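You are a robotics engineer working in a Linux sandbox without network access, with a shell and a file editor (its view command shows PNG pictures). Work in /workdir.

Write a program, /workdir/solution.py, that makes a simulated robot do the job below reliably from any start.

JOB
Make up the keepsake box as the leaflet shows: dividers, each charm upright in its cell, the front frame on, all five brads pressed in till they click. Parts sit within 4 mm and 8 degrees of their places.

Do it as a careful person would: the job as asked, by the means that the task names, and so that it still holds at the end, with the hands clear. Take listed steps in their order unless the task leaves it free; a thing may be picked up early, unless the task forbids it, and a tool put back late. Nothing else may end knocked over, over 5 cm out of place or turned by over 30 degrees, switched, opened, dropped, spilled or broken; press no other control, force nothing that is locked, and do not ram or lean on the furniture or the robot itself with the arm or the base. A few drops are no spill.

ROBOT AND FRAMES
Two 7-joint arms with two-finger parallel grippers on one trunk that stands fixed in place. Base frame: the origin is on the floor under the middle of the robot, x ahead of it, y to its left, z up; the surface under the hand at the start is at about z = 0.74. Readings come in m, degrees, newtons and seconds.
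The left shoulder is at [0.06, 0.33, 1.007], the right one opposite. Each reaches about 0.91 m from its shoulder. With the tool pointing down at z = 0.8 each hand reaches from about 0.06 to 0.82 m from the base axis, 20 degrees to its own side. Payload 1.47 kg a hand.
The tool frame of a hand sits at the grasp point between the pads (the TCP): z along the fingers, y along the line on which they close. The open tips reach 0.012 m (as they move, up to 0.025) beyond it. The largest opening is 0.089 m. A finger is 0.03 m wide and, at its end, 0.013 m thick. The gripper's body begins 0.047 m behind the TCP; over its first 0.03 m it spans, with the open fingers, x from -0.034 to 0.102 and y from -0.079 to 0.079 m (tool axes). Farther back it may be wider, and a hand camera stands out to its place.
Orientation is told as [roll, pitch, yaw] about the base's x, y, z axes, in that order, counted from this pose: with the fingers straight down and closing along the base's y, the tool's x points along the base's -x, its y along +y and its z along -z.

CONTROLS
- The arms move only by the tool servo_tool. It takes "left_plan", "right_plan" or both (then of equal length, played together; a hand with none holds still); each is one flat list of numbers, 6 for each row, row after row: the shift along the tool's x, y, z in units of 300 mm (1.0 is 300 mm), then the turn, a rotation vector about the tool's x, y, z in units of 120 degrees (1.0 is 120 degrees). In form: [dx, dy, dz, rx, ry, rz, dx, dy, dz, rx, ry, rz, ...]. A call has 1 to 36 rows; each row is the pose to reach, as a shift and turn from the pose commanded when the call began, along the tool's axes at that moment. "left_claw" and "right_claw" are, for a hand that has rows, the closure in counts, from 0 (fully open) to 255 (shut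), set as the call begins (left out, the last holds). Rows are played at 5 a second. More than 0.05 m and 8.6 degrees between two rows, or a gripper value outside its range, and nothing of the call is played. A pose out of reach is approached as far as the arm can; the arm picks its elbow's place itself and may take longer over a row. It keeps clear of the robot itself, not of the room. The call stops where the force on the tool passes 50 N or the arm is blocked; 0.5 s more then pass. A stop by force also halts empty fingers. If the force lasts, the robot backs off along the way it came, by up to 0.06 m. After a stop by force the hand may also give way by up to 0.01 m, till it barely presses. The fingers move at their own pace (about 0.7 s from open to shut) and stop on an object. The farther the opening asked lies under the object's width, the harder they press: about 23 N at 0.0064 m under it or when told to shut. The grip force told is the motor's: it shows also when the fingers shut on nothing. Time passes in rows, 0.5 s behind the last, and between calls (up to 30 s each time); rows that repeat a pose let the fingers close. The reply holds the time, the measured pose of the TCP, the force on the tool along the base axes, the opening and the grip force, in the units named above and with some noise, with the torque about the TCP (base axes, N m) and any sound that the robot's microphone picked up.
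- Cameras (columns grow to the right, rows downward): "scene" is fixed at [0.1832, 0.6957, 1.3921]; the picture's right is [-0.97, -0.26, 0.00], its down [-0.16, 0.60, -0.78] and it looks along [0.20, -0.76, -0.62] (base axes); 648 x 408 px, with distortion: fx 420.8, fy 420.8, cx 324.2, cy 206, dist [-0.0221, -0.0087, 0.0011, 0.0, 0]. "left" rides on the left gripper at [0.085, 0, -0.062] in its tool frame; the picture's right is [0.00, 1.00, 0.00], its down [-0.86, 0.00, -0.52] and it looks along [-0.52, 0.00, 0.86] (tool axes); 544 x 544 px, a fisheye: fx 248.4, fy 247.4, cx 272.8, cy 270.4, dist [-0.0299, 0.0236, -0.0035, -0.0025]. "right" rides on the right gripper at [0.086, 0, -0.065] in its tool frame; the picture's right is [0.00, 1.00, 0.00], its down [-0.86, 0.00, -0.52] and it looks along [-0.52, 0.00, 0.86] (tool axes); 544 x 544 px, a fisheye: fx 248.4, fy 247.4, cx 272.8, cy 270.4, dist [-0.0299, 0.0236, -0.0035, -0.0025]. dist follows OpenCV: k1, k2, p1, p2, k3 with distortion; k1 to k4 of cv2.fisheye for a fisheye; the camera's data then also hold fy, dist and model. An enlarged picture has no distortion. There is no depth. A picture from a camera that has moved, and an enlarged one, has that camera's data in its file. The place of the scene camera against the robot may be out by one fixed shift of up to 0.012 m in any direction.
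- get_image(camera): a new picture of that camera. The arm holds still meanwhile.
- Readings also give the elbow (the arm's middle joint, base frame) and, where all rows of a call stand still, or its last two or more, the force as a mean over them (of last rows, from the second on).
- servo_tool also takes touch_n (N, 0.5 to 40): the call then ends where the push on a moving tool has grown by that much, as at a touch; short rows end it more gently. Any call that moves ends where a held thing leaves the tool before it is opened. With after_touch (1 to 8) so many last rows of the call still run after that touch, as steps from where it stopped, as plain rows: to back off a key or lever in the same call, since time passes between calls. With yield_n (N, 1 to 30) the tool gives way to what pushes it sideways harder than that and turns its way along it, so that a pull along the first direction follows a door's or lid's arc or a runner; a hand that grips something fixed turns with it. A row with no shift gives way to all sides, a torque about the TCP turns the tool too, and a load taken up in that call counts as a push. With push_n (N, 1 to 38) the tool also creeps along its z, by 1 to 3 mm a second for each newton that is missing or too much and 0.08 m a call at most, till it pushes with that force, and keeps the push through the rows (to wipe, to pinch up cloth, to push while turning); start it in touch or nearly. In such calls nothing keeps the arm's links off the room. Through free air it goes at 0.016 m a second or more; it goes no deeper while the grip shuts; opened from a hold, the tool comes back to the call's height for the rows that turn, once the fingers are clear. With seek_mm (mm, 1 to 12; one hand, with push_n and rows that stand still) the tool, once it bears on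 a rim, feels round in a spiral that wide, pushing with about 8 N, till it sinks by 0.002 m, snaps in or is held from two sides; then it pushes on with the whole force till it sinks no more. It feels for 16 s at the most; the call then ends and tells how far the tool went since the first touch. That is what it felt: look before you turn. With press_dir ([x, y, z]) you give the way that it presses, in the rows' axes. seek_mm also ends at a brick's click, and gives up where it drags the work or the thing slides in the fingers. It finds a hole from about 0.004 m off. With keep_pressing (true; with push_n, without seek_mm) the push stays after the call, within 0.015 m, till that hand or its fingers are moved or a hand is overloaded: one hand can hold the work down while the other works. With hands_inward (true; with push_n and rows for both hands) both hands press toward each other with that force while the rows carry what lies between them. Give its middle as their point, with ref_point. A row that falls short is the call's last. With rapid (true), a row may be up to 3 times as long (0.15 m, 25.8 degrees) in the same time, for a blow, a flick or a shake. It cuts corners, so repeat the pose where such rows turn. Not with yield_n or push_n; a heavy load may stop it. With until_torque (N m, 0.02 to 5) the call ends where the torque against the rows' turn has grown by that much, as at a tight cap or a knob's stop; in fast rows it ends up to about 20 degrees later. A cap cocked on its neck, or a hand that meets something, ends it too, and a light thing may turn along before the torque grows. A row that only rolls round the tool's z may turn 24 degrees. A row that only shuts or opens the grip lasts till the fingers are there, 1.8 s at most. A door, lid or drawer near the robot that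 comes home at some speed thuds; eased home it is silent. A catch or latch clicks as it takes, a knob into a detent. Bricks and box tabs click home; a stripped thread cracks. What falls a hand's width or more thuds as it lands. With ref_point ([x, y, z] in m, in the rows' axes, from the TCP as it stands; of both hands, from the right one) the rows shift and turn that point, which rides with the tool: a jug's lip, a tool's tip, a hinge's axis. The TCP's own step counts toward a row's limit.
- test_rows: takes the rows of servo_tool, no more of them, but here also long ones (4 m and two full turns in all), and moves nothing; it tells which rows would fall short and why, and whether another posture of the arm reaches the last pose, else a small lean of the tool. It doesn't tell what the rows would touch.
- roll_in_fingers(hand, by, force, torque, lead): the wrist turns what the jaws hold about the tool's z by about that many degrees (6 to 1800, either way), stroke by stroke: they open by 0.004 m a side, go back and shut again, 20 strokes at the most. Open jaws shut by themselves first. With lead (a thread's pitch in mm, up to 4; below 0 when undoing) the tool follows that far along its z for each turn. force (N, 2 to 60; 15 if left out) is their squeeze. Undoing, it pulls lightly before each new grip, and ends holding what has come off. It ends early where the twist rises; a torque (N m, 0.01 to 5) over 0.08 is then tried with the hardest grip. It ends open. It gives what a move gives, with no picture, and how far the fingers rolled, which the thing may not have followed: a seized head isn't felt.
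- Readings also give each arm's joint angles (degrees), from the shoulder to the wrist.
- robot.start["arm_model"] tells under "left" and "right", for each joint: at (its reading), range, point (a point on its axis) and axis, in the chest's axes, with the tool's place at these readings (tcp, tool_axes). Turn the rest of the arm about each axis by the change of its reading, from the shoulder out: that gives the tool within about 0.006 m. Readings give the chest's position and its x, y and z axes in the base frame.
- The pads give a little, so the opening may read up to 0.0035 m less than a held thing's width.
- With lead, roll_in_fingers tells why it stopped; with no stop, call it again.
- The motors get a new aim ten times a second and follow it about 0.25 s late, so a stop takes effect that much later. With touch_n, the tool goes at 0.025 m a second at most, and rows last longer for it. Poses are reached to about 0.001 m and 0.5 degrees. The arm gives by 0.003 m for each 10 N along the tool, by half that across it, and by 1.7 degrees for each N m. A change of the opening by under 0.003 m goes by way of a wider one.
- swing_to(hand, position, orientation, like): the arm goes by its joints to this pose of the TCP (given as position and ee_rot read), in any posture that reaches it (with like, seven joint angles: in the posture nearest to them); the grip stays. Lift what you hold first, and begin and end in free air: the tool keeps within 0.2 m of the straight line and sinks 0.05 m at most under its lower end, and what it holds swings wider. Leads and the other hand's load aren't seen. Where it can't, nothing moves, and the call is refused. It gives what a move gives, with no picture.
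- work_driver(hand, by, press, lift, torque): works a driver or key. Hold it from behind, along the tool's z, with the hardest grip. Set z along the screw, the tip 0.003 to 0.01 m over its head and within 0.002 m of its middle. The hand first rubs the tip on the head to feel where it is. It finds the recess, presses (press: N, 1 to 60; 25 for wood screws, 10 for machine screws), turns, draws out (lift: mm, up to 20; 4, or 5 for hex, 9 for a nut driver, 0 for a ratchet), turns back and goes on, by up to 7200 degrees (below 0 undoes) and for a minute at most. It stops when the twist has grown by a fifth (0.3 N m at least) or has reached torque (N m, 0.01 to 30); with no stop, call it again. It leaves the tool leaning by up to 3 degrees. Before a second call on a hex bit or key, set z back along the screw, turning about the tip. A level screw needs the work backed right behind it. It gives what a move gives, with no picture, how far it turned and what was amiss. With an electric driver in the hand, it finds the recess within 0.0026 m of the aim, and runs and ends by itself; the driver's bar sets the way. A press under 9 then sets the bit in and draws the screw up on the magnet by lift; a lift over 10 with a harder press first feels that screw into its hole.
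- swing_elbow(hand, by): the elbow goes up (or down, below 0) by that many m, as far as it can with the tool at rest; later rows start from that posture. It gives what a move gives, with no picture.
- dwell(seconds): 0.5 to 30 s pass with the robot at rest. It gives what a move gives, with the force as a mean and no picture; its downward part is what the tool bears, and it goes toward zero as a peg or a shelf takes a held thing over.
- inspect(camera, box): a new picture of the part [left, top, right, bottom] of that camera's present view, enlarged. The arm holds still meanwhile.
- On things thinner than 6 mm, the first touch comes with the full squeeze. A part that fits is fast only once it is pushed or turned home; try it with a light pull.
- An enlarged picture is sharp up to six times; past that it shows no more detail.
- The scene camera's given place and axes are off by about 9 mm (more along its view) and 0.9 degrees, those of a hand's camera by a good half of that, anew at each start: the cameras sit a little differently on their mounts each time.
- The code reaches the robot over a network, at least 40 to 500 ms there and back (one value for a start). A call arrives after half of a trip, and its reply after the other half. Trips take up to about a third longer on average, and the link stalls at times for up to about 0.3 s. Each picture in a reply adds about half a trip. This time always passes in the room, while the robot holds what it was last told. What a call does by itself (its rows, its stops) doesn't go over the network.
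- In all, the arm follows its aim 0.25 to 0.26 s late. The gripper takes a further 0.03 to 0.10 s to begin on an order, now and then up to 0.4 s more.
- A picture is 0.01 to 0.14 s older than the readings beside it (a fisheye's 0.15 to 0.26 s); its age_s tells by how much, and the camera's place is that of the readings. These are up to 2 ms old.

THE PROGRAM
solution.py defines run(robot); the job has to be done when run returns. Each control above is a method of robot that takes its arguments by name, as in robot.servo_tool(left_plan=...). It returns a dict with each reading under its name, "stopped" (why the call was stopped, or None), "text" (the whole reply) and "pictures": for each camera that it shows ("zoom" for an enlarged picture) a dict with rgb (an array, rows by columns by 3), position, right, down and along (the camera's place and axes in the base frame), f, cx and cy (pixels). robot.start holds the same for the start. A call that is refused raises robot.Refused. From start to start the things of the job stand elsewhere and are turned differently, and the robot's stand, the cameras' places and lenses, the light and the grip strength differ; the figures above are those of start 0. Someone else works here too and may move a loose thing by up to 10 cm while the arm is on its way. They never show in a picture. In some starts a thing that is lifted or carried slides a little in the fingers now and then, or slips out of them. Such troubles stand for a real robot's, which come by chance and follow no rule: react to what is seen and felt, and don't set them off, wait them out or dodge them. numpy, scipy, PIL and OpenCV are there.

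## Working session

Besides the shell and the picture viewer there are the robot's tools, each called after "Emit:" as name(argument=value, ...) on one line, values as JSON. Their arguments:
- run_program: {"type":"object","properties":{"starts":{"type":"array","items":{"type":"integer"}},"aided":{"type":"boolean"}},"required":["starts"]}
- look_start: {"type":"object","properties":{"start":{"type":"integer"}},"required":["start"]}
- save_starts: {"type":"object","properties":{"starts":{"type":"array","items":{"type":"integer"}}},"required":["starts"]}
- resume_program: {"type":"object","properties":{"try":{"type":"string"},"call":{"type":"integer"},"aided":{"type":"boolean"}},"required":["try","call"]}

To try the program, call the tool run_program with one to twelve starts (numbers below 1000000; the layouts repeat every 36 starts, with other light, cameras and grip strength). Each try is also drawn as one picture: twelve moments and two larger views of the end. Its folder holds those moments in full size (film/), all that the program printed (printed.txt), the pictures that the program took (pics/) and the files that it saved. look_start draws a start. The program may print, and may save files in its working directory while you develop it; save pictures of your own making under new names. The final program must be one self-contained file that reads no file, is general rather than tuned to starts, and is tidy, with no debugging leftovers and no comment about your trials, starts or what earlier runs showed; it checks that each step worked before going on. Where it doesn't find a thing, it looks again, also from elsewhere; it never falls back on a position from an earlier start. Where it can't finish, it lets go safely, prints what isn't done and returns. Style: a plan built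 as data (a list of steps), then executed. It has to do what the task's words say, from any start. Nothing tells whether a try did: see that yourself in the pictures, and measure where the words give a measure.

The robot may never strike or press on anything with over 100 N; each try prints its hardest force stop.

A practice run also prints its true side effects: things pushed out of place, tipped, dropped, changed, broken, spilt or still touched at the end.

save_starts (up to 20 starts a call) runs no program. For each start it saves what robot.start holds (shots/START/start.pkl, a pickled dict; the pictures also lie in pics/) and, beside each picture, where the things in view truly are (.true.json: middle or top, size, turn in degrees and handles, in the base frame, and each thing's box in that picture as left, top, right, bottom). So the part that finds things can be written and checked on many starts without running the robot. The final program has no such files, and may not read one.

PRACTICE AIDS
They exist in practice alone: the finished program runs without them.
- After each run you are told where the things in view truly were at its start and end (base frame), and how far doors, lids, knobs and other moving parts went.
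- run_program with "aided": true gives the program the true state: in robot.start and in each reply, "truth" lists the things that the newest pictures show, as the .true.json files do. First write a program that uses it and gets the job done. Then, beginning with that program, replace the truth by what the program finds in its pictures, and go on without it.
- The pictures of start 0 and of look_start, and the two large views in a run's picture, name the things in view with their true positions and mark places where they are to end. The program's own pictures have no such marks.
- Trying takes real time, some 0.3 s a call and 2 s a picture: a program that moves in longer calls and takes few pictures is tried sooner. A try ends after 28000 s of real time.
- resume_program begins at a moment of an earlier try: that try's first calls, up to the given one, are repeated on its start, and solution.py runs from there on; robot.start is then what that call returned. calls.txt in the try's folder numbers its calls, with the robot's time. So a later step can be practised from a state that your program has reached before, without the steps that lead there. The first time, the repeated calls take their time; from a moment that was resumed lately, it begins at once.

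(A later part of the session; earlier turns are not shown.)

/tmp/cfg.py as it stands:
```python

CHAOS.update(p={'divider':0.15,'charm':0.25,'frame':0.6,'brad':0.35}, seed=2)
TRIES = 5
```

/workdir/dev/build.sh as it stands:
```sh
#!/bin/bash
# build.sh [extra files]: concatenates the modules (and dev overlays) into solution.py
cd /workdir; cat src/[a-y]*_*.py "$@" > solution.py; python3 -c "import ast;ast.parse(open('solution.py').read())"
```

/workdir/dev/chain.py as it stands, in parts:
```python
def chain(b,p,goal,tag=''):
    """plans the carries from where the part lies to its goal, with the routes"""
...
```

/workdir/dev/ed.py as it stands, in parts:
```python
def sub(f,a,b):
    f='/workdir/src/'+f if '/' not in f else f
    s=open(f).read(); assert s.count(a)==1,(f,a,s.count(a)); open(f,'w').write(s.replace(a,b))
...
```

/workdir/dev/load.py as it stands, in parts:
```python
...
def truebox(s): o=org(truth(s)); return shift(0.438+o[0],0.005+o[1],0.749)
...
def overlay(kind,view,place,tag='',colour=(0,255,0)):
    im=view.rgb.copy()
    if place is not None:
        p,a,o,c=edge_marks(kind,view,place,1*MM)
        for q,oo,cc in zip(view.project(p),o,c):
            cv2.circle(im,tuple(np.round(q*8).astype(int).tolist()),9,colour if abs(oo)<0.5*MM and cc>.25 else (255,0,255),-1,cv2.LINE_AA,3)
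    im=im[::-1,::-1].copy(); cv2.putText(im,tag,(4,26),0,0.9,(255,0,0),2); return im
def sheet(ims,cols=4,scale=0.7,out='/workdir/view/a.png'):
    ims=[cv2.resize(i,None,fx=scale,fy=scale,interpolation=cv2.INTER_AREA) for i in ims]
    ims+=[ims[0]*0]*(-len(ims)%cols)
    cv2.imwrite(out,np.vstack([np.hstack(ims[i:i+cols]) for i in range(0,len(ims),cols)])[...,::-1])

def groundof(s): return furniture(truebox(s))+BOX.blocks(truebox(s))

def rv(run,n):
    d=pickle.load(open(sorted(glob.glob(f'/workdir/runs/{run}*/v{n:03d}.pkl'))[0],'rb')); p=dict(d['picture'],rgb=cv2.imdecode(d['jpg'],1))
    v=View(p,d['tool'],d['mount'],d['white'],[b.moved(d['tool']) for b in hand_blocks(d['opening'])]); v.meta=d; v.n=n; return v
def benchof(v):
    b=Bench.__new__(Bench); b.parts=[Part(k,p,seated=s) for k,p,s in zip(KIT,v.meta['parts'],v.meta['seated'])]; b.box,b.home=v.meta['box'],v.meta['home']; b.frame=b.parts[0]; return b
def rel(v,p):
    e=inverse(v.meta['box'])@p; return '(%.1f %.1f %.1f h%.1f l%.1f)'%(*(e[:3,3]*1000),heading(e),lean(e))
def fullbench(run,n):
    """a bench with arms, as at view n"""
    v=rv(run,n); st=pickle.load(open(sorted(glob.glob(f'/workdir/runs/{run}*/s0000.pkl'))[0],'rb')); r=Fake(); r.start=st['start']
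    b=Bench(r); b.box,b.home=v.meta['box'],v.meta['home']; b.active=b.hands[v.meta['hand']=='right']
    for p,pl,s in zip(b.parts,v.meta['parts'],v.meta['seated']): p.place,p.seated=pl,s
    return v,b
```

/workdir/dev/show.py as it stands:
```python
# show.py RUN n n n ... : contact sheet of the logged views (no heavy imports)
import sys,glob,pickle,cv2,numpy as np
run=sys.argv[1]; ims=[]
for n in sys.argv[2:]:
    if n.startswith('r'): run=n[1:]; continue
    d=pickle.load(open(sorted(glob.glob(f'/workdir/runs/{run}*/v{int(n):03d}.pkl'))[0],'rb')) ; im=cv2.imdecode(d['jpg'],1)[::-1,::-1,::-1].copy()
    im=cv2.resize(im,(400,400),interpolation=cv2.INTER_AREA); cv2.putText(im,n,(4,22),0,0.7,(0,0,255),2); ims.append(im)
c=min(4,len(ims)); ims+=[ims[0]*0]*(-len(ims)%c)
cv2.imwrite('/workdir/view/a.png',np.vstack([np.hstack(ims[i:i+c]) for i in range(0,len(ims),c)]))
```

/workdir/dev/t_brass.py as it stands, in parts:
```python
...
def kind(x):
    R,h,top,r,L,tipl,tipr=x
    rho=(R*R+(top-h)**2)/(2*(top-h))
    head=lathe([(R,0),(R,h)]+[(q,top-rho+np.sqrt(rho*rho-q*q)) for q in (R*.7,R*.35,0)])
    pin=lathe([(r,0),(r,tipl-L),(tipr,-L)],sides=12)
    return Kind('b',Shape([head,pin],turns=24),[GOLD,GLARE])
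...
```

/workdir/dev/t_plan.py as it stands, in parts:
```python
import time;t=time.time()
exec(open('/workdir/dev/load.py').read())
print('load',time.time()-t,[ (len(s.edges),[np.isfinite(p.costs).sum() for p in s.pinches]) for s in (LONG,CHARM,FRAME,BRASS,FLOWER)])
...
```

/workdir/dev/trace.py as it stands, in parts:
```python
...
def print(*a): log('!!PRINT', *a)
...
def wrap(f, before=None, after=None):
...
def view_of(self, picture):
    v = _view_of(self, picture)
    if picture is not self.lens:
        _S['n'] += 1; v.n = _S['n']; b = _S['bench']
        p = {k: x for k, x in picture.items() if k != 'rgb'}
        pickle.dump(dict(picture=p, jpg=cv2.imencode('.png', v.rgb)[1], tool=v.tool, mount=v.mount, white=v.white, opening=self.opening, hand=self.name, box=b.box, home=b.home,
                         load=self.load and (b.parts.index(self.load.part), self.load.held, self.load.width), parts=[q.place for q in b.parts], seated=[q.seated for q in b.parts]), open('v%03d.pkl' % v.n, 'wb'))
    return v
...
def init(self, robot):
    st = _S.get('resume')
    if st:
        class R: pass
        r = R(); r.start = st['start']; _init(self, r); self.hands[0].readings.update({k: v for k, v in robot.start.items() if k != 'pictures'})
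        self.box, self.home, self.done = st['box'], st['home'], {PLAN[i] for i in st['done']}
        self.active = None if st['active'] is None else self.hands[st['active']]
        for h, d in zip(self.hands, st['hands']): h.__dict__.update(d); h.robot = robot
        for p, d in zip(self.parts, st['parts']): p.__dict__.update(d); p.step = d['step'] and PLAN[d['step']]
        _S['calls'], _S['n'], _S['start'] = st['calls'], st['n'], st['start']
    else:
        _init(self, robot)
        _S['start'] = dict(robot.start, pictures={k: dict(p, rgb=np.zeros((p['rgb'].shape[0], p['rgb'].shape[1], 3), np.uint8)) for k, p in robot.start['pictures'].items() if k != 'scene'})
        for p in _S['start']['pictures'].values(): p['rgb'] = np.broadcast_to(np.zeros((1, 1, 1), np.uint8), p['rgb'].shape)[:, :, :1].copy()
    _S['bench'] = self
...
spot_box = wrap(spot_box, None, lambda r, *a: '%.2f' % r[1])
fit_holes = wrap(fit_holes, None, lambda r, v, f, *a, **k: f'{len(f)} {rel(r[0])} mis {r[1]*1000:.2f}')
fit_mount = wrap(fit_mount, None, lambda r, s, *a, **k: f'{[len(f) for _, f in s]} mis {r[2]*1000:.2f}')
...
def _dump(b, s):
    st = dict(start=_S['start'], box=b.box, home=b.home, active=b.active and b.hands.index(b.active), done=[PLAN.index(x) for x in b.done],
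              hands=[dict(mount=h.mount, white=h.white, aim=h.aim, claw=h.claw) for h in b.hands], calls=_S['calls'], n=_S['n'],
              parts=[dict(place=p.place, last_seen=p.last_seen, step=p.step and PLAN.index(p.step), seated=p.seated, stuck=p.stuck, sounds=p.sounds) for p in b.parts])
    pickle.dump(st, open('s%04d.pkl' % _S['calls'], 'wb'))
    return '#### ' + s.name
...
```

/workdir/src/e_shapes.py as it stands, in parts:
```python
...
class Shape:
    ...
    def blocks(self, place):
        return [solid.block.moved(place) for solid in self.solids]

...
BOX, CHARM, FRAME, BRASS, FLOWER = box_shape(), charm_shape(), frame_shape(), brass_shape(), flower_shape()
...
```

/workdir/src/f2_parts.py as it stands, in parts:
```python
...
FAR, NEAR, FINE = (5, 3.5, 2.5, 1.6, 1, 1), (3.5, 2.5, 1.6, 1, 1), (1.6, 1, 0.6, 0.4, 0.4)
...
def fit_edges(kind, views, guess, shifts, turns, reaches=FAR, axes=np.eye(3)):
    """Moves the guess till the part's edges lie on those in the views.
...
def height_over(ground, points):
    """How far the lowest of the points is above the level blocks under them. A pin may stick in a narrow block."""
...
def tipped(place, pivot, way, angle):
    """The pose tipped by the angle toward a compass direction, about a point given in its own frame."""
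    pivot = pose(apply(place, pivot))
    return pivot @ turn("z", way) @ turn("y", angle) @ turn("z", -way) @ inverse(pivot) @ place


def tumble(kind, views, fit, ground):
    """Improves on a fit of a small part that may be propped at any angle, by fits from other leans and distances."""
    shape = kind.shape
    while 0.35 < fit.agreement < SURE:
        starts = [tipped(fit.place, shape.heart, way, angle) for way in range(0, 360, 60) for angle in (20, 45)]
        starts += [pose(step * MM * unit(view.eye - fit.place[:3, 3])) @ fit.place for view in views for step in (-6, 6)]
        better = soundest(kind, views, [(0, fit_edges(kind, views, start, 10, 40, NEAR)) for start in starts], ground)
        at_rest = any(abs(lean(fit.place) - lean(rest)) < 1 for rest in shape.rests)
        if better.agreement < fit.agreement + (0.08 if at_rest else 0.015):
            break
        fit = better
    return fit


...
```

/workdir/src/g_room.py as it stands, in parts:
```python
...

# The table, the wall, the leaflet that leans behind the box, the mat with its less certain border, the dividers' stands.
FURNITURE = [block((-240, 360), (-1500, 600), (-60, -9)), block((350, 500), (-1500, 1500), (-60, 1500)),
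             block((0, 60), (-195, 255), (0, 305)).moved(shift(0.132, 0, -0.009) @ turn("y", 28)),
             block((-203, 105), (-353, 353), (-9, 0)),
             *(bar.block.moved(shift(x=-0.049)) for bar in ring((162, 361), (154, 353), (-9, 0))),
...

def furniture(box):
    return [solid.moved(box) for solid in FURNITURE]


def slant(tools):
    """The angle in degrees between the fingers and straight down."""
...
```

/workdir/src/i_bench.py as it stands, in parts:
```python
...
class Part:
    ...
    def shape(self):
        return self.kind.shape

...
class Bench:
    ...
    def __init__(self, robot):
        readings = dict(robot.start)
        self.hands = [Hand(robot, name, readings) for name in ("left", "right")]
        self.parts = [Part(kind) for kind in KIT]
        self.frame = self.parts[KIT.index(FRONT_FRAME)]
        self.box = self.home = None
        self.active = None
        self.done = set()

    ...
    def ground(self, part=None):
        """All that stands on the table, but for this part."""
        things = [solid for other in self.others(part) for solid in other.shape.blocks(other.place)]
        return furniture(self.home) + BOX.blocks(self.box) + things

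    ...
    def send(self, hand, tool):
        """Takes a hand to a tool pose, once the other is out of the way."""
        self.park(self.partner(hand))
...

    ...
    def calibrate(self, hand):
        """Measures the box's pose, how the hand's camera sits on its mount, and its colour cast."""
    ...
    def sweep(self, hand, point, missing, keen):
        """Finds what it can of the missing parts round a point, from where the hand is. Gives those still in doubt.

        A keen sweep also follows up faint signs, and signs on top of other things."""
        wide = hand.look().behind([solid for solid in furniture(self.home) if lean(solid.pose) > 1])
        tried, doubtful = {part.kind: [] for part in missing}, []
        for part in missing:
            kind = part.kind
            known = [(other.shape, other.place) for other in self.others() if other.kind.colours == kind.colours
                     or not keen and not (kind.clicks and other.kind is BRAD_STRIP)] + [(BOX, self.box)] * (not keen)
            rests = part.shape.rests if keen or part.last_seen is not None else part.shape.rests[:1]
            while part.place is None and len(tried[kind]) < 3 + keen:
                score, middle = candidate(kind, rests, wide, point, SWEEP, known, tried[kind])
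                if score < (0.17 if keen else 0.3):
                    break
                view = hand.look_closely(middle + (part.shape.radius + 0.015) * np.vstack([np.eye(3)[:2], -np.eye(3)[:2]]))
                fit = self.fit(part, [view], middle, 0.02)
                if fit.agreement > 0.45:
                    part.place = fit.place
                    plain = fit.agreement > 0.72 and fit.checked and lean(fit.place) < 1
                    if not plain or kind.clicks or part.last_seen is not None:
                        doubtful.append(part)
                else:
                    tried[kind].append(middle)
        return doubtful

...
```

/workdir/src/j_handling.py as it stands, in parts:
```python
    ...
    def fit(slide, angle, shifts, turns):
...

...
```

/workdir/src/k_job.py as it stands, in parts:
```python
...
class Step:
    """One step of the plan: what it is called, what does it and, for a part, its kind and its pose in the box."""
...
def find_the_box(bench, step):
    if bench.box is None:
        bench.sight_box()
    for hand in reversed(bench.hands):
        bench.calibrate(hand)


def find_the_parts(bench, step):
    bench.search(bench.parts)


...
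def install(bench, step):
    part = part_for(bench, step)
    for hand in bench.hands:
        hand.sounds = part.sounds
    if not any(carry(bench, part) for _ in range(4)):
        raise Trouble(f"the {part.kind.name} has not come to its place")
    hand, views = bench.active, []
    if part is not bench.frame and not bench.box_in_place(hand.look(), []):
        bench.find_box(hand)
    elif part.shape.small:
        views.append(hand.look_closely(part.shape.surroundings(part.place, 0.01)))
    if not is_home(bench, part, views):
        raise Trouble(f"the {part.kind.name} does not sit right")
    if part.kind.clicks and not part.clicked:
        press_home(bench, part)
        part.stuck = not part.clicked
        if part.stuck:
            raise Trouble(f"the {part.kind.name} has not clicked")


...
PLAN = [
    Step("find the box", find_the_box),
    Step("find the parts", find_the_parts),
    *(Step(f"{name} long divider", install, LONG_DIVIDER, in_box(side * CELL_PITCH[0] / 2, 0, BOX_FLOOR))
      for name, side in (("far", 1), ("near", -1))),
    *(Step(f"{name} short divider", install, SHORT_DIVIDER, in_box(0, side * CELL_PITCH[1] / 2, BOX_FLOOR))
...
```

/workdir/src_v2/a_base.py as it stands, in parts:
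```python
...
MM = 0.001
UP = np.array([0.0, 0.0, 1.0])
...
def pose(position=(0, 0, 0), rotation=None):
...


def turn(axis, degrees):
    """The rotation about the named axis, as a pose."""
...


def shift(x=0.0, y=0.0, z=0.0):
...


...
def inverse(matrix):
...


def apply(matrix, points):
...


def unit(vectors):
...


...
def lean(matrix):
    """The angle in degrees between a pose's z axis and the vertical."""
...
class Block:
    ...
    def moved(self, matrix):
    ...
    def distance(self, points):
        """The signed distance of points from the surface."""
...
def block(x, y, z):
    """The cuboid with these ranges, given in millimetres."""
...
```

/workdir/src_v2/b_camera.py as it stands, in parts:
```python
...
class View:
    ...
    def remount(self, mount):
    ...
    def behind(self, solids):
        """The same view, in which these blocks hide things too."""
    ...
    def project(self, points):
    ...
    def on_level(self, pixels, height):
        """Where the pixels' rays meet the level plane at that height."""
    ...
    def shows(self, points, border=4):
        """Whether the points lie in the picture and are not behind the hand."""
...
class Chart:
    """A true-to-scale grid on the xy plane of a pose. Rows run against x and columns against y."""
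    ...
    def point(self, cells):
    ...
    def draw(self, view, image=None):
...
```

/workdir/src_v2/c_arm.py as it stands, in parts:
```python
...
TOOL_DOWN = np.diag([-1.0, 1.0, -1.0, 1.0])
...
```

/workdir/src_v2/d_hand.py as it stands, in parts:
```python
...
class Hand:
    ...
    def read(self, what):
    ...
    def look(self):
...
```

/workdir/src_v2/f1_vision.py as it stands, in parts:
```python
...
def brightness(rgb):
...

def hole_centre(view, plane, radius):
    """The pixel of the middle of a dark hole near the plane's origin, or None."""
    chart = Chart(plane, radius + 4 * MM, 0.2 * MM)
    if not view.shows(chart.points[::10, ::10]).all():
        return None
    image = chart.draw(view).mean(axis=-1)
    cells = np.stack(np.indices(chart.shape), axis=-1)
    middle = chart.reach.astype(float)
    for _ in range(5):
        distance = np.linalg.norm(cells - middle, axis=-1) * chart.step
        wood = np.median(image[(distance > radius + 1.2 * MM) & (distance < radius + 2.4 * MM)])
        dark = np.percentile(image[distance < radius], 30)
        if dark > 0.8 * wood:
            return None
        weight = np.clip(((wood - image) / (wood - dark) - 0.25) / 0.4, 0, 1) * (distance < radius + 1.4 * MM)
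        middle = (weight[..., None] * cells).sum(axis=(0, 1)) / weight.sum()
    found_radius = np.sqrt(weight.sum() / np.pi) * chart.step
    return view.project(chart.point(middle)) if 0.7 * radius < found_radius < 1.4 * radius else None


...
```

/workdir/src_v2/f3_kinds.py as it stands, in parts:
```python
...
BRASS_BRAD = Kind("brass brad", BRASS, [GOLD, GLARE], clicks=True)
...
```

View /workdir/view/a.png

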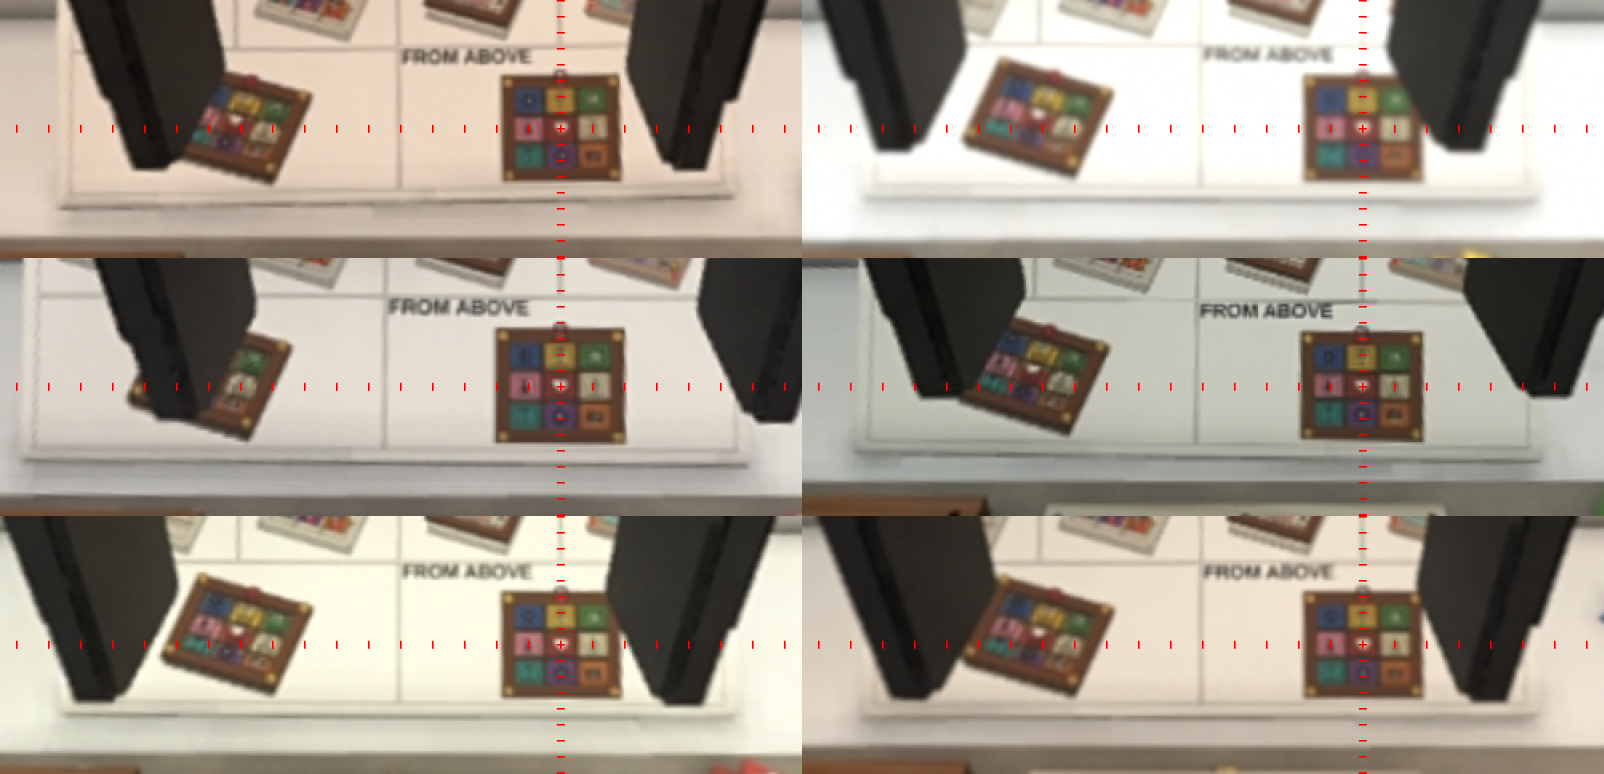

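```bash
cd /workdir; cat dev/ed.py; python3 - <<'E'
exec(open('/workdir/dev/ed.py').read())
import re
def rep(f,a,b):
    s=open(f).read(); assert s.count(a)==1,(f,a,s.count(a)); open(f,'w').write(s.replace(a,b))
rep('src/g_room.py','''# The table, the wall, the leaflet that leans behind the box, the mat with its less certain border, the dividers' stands.
FURNITURE = [block((-240, 360), (-1500, 600), (-60, -9)), block((350, 500), (-1500, 1500), (-60, 1500)),
             block((0, 60), (-195, 255), (0, 305)).moved(shift(0.132, 0, -0.009) @ turn("y", 28)),
''','''# Round the box: the table, the wall, the mat with its less certain border, the dividers' stands.
FURNITURE = [block((-240, 360), (-1500, 600), (-60, -9)), block((350, 500), (-1500, 1500), (-60, 1500)),
''')
rep('src/g_room.py','''

def furniture(box):
    return [solid.moved(box) for solid in FURNITURE]
''','''
# The leaflet, which leans behind the box: about where the middle of its foot is, its bulk, and all the room it may take.
LEAFLET_FOOT = shift(0.147, 0.02, -0.009) @ turn("y", 28)
LEAFLET, LEAFLET_ROOM = block((-4, 60), (-215, 215), (0, 305)), block((-13, 60), (-260, 260), (-7, 305))
''')
rep('src/f1_vision.py','''def hole_centre(''','''def spot_leaflet(view, guess):
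    """The pose of the leaflet's foot, by the dark square picture of the finished box just above it; or None."""
    chart = Chart(guess @ shift(0, -0.101, 0.046) @ turn("y", -90), (0.09, 0.13), 1 * MM)
    image, seen = chart.draw(view, brightness(view.rgb)), view.shows(chart.points)
    image = np.where(seen, image, np.median(image))
    score = (cv2.blur(image, (100, 90)) - cv2.blur(image, (75, 67)))[60:-60, 60:-60]
    square = chart.point(np.array(np.unravel_index(score.argmax(), score.shape)) + 60)
    aside = view.on_level(view.project(square), chart.plane[2, 3]) - chart.plane[:3, 3]
    return pose(aside) @ guess if score.max() > 0.2 else None


def hole_centre(''')
rep('src/i_bench.py','''        self.box = self.home = None
''','''        self.box = self.home = None
        self.leaflet = LEAFLET_ROOM.moved(LEAFLET_FOOT)
''')
rep('src/i_bench.py','''        return furniture(self.home) + BOX.blocks(self.box) + things''','''        return [solid.moved(self.home) for solid in (*FURNITURE, self.leaflet)] + BOX.blocks(self.box) + things''')
rep('src/i_bench.py','''[solid for solid in furniture(self.home) if lean(solid.pose) > 1]''','''[self.leaflet.moved(self.home)]''')
rep('src/k_job.py','''def find_the_parts(''','''def find_the_leaflet(bench, step):
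    """Measures where the leaflet leans, so that the hands can work close to it. Unseen, it is given a wide berth."""
    hand = bench.hands[1]
    for aside in (-0.08, -0.13, -0.03):
        bench.send(hand, bench.home @ shift(-0.02, aside, 0.24) @ TOOL_DOWN)
        foot = spot_leaflet(hand.look(), bench.home @ LEAFLET_FOOT)
        if foot is not None:
            bench.leaflet = LEAFLET.moved(inverse(bench.home) @ foot)
            break


def find_the_parts(''')
rep('src/k_job.py','''    for hand in reversed(bench.hands):
        bench.calibrate(hand)''','''    for hand in bench.hands:
        bench.calibrate(hand)''')
rep('src/k_job.py','''    Step("find the parts", find_the_parts),''','''    Step("find the leaflet", find_the_leaflet),
    Step("find the parts", find_the_parts),''')
rep('dev/load.py','''def groundof(s): return furniture(truebox(s))+BOX.blocks(truebox(s))''','''def groundof(s): return [x.moved(truebox(s)) for x in (*FURNITURE,LEAFLET.moved(LEAFLET_FOOT))]+BOX.blocks(truebox(s))''')
rep('dev/load.py','''b.frame=b.parts[0]; return b''','''b.frame=b.parts[0]; b.leaflet=LEAFLET.moved(v.meta.get('leaflet',LEAFLET_FOOT)); return b''')
rep('dev/load.py','''b.active=b.hands[v.meta['hand']=='right']
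''','''b.active=b.hands[v.meta['hand']=='right']; b.leaflet=LEAFLET.moved(v.meta.get('leaflet',LEAFLET_FOOT))
''')
rep('dev/trace.py','''box=b.box, home=b.home,
''','''box=b.box, home=b.home, leaflet=b.leaflet.pose @ inverse(LEAFLET.pose),
''')
rep('dev/trace.py','''st = dict(start=_S['start'], box=b.box,''','''st = dict(start=_S['start'], leaflet=b.leaflet, box=b.box,''')
rep('dev/trace.py','''        self.active = None if st['active']''','''        self.leaflet = st['leaflet']
        self.active = None if st['active']''')
rep('dev/trace.py','''fit_holes = wrap(''','''spot_leaflet = wrap(spot_leaflet, None, lambda r, *a: rel(r))
fit_holes = wrap(''')
E
grep -n "furniture" src/*.py dev/*.py | head; python3 - <<'E'
exec(open('/workdir/dev/load.py').read())
for run in ('018_start0','018_start27','018_start35','018_start14','018_start2','018_start4','018_start15','018_start16','018_start18','018_start22'):
    late={}
    for n in range(12,120):
        try: v=rv(run,n)
        except: continue
        late[v.meta['hand']]=v
        if len(late)==2: break
    home=v.meta['home']; out=[]
    for n in (1,2,7):
        v=rv(run,n); v.remount(late[v.meta['hand']].mount)
        f=spot_leaflet(v,home@LEAFLET_FOOT); out.append(None if f is None else ((f[:2,3]-home[:2,3])*1000).round(1))
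    print(run,out)
E
```

```text
def sub(f,a,b):
    f='/workdir/src/'+f if '/' not in f else f
    s=open(f).read(); assert s.count(a)==1,(f,a,s.count(a)); open(f,'w').write(s.replace(a,b))
def redef(f,name,new):
    """replaces a top-level def or a method by name"""
    import re
    f='/workdir/src/'+f if '/' not in f else f
    s=open(f).read(); m=list(re.finditer(r'^( *)(def|class) %s\b'%name,s,re.M)); assert len(m)==1,(f,name,len(m)); m=m[0]
    ind=len(m.group(1)); lines=s[m.start():].split('\n'); n=1
    while n<len(lines) and (not lines[n].strip() or len(lines[n])-len(lines[n].lstrip())>ind): n+=1
    while not lines[n-1].strip(): n-=1
    open(f,'w').write(s[:m.start()]+'\n'.join([new.rstrip('\n')]+lines[n:]) if new else s[:m.start()]+'\n'.join(lines[n:]).lstrip('\n'))
dev/data1.py:12:    furn=furniture(shift(*box[:3,3]))+[block((-230,120),(-450,400),(0,35)).moved(shift(*box[:3,3]))]
dev/t_plan.py:25:        obs=furniture(box)+BOX.blocks(box)+STRIP.blocks(strip)+[b for j,(n2,s2,p2,g2) in enumerate(steps) if j!=i for b in s2.blocks(g2 if j<i else p2)]
dev/t_tell.py:9:            b=benchof(vs[0]); g=[s for p in b.others() if np.linalg.norm(p.middle-apply(pl,k.shape.middle))>0.012 for s in p.shape.blocks(p.place)]+furniture(b.home)+BOX.blocks(box)
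018_start0 [array([150.5,  25.4]), array([150.4,  27.2]), array([151.2,  26.3])]
018_start27 [array([154.2, -20.5]), array([152.1, -18.8]), array([151.3, -19.2])]
018_start35 [array([144.5,  53.3]), array([145.6,  54.2]), array([144.2,  54.3])]
018_start14 [array([138.8,  28.1]), array([139. ,  28.2]), array([140.1,  28.3])]
018_start2 [array([148.2,  -1.4]), array([149.7,   0.8]), array([149.8,  -1.7])]
018_start4 [None, array([144.4,  16.1]), array([144.3,  14.5])]
018_start15 [array([150.8,  -1.5]), array([150.6,   0.8]), array([151.2,  -1.1])]
018_start16 [None, array([149.8,  -0.8]), array([149.8,  -0.7])]
018_start18 [array([150.3,  -1.6]), array([149.6,  -0.1]), array([151.3,  -1.1])]
018_start22 [array([140.6,  55. ]), array([141.4,  57.6]), array([141.5,  56.6])]
```

```bash
cd /workdir; cat /tmp/b.py; grep -n "v\[22[0-9]\|v\[23[0-9]" runs/018_start0/log.txt | head -20; python3 dev/show.py 018_start0 221 222 229 230
```

```text
exec(open('/workdir/dev/load.py').read()); exec(open('/workdir/dev/chain.py').read())
cases=(('018_start16',(108,109),10),('018_start35',(156,157),17),('018_start35',(174,175),17),('018_start0',(221,222),20),('018_start0',(229,230),20),('018_start0',(257,258),20),('018_start4',(204,205),21),('018_start4',(185,186),21),('018_start27',(186,187),19),('018_start14',(54,55),11))
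for run,ns,si in cases[int(sys.argv[1])::2]:
    v0=[rv(run,n) for n in ns]; v,b=fullbench(run,ns[0]); st=PLAN[si]
    c=v.on_level(v.size/2,b.box[2,3]+0.02)
    part=min([p for p in b.parts if p.kind is st.kind and p.place is not None],key=lambda p:np.linalg.norm(p.middle-c)); part.step=st
    t=time.process_time(); f=b.fit(part,v0,part.middle,0.02,[part.place]); t1=time.process_time()
    part.place=f.place
    tag=f'{run} {ns} {st.name} q {f.agreement:.2f} {rel(v,f.place)} {t1-t:.0f}s:'
    if f.agreement>LIKELY: chain(b,part,b.box@st.seat,tag)
    else: print(tag)
587:1503.9 c729    =fit brass brad v[220] q 0.68 (-25.2 63.4 16.0 h19.6 l180.0) cpu 3.9
589:1514.8 c735   =fit brass brad v[221, 222] q 0.53 (-23.0 68.6 23.4 h-1.1 l15.0) cpu 9.9
590:1530.6 c738   =fit brass brad v[221, 222, 223] q 0.59 (-23.0 68.6 23.6 h-0.2 l15.0) cpu 12.9
592:1554.9 c744   =fit brass brad v[224, 225] q 0.59 (-22.9 68.3 23.8 h-0.4 l15.0) cpu 7.2
601:1585.9 c758    =fit brass brad v[228] q 0.75 (-24.9 52.4 22.9 h-3.0 l20.6) cpu 3.1
603:1596.0 c764   =fit brass brad v[229, 230] q 0.59 (-23.3 52.0 23.9 h-0.6 l0.0) cpu 6.7
607:1615.3 c774    =fit brass brad v[232, 233] q 0.54 (-23.5 50.9 23.9 h-0.9 l15.0) cpu 8.4
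608:1629.5 c777    =fit brass brad v[232, 233, 234] q 0.51 (-23.5 50.9 23.7 h-0.7 l15.0) cpu 9.3
614:1645.4 c784    =fit brass brad v[237] q 0.61 (-29.1 51.3 17.1 h94.2 l176.6) cpu 3.2
616:1655.7 c790   =fit brass brad v[238, 239] q 0.54 (-23.5 51.6 23.9 h0.8 l0.0) cpu 5.2
617:1666.6 c793   =fit brass brad v[238, 239, 240] q 0.53 (-23.5 51.0 23.6 h-2.7 l15.0) cpu 8.1
```

View /workdir/view/a.png

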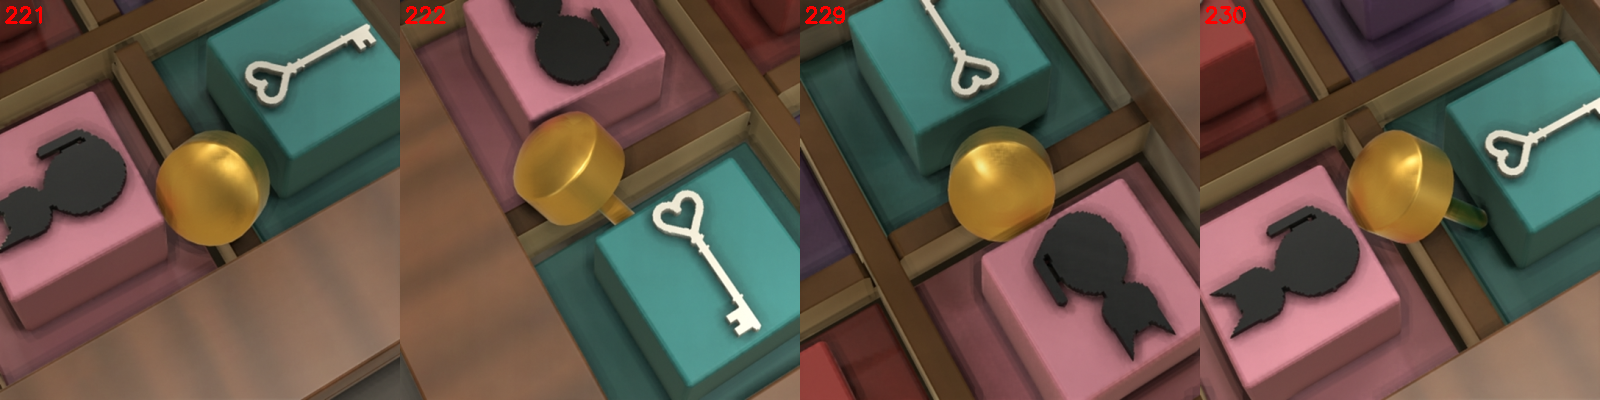

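```bash
cd /workdir; cat > /tmp/c.py <<'E'
exec(open('/workdir/dev/load.py').read())
ims=[]
for run,ns in (('018_start0',(229,230)),('018_start0',(221,222))):
    v0=[rv(run,n) for n in ns]; v,b=fullbench(run,ns[0])
    c=v.on_level(v.size/2,b.box[2,3]+0.02)
    part=min([p for p in b.parts if p.kind is BRASS_BRAD and p.place is not None],key=lambda p:np.linalg.norm(p.middle-c))
    ground=b.ground(part); kind=part.kind; shape=kind.shape
    views=[w.behind([s for s in ground if s.distance(part.middle)<0.07]) for w in v0]
    f=b.fit(part,v0,part.middle,0.02,[part.place]); print('fit',f.agreement,rel(v,f.place))
    starts = [tipped(f.place, shape.heart, way, angle) for way in range(0, 360, 45) for angle in (20, 45,70)]
    R=[fit_edges(kind, views, s, 10, 40, NEAR) for s in starts]
    R.sort(key=lambda r:-r.agreement)
    for r in R[:5]: print('  %.2f'%r.agreement,rel(v,r.place),r.place[:3,2],'h %.1f'%(1000*height_over(ground,apply(r.place,shape.outline))))
    ims+=[overlay(kind,w,R[0].place,'%.2f'%R[0].agreement) for w in views]
sheet(ims,4,0.7)
E
python3 /tmp/c.py
```

```text
fit 0.5875399399853027 (-23.3 52.0 23.9 h-0.6 l0.0)
  0.70 (-25.7 53.7 24.2 h11.6 l45.1) [ 0.591  -0.3903  0.7059] h -3.6
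  0.65 (-26.0 54.0 24.3 h6.2 l49.3) [ 0.6281 -0.4252  0.6516] h -1.1
  0.60 (-24.3 51.1 23.3 h-1.1 l20.9) [0.2077 0.291  0.9339] h -3.3
  0.56 (-20.7 51.7 23.4 h0.2 l50.7) [-0.7741  0.0098  0.633 ] h -2.6
  0.56 (-26.7 52.4 24.7 h-9.0 l50.4) [ 0.7437 -0.2018  0.6373] h -0.6
fit 0.731776990631316 (-24.8 66.3 19.6 h2.9 l43.4)
  0.72 (-25.1 66.2 19.8 h-0.8 l46.3) [0.6145 0.3797 0.6915] h -3.7
  0.72 (-24.9 66.3 19.8 h-10.1 l43.4) [0.5717 0.3812 0.7265] h -3.5
  0.72 (-24.9 66.3 19.7 h3.1 l43.5) [0.5729 0.3808 0.7258] h -3.7
  0.71 (-24.9 66.3 19.7 h-8.5 l43.8) [0.5764 0.3843 0.7212] h -3.5
  0.71 (-24.9 66.3 19.7 h16.8 l43.7) [0.5777 0.3785 0.7232] h -3.9
```

View /workdir/view/a.png

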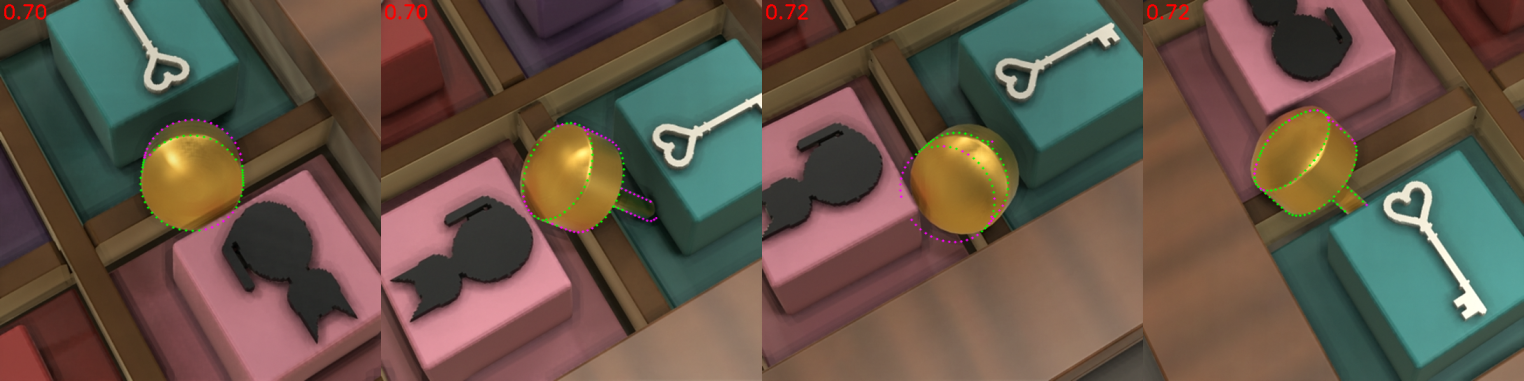

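```bash
cd /workdir; cat >> /tmp/c.py <<'E'
for w in views:
  for st in (-9,-6,-3,3,6):
    r=fit_edges(kind,views,pose(st*MM*unit(w.eye-f.place[:3,3]))@f.place,10,40,NEAR)
    print(st,'%.2f'%r.agreement,rel(v,r.place),r.place[:3,2],'h %.1f'%(1000*height_over(ground,apply(r.place,shape.outline))),[round(fit_edges(kind,[x],r.place,.01,.01,(1,)).agreement,2) for x in views])
E
python3 /tmp/c.py | tail -10
```

```text
-9 0.48 (-28.0 63.1 10.8 h0.6 l53.4) [0.7202 0.3548 0.5962] h -6.0 [np.float64(0.59), np.float64(0.38)]
-6 0.71 (-24.9 66.2 19.6 h2.7 l44.1) [0.5818 0.381  0.7186] h -3.9 [np.float64(0.64), np.float64(0.78)]
-3 0.71 (-24.8 66.2 19.7 h5.9 l43.4) [0.5738 0.3788 0.7261] h -3.8 [np.float64(0.61), np.float64(0.8)]
3 0.70 (-24.8 66.3 19.8 h5.0 l43.3) [0.5708 0.3797 0.728 ] h -3.6 [np.float64(0.63), np.float64(0.77)]
6 0.70 (-24.9 66.3 19.9 h4.9 l44.5) [0.5894 0.3792 0.7134] h -3.5 [np.float64(0.63), np.float64(0.78)]
-9 0.61 (-23.4 65.4 15.7 h0.9 l43.0) [0.566  0.3797 0.7317] h -3.9 [np.float64(0.38), np.float64(0.79)]
-6 0.73 (-24.8 66.2 19.6 h3.1 l43.5) [0.5734 0.3813 0.7251] h -3.8 [np.float64(0.64), np.float64(0.78)]
-3 0.72 (-24.9 66.3 19.6 h4.0 l43.6) [0.5761 0.3797 0.7239] h -3.8 [np.float64(0.62), np.float64(0.77)]
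3 0.69 (-24.8 66.4 20.1 h5.8 l42.7) [0.5604 0.3809 0.7355] h -3.9 [np.float64(0.63), np.float64(0.76)]
6 0.66 (-26.1 67.1 24.0 h-0.2 l42.7) [0.5606 0.3816 0.7349] h -0.5 [np.float64(0.6), np.float64(0.71)]
```

```bash
cd /workdir; cat > /tmp/d.py <<'E'
exec(open('/workdir/dev/load.py').read()); exec(open('/workdir/dev/chain.py').read())
for ns,(p,z) in (((229,230),((-26,54,24.3),(0.6281,-0.4252,0.6516))),((221,222),((-26.1,67.1,24.0),(0.5606,0.3816,0.7349)))):
    v,b=fullbench('018_start0',ns[0]); c=v.on_level(v.size/2,b.box[2,3]+0.02)
    part=min([q for q in b.parts if q.kind is BRASS_BRAD and q.place is not None],key=lambda q:np.linalg.norm(q.middle-c)); st=PLAN[21]; part.step=st
    R=Rotation.align_vectors([z],[UP])[0].as_matrix(); part.place=b.box@pose(np.array(p)*MM,R)
    chain(b,part,b.box@st.seat,st.name)
E
python3 /tmp/d.py
```

```text
near left brad DRAG [ -0. -12.] 11s
near left brad DRAG [ -0. -12.] 10s
```

```bash
cd /workdir; python3 - <<'E'
exec(open('/workdir/dev/ed.py').read())
sub('f2_parts.py','for way in range(0, 360, 60) for angle in (20, 45)]','for way in range(0, 360, 45) for angle in (20, 45)]')
E
echo "TRIES = 6" > /tmp/cfg.py; dev/build.sh dev/trace.py /tmp/cfg.py; python3 -m pyflakes solution.py 2>/dev/null | head; rm -rf src_v3; cp -r src src_v3
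```

```text
(no output)
```

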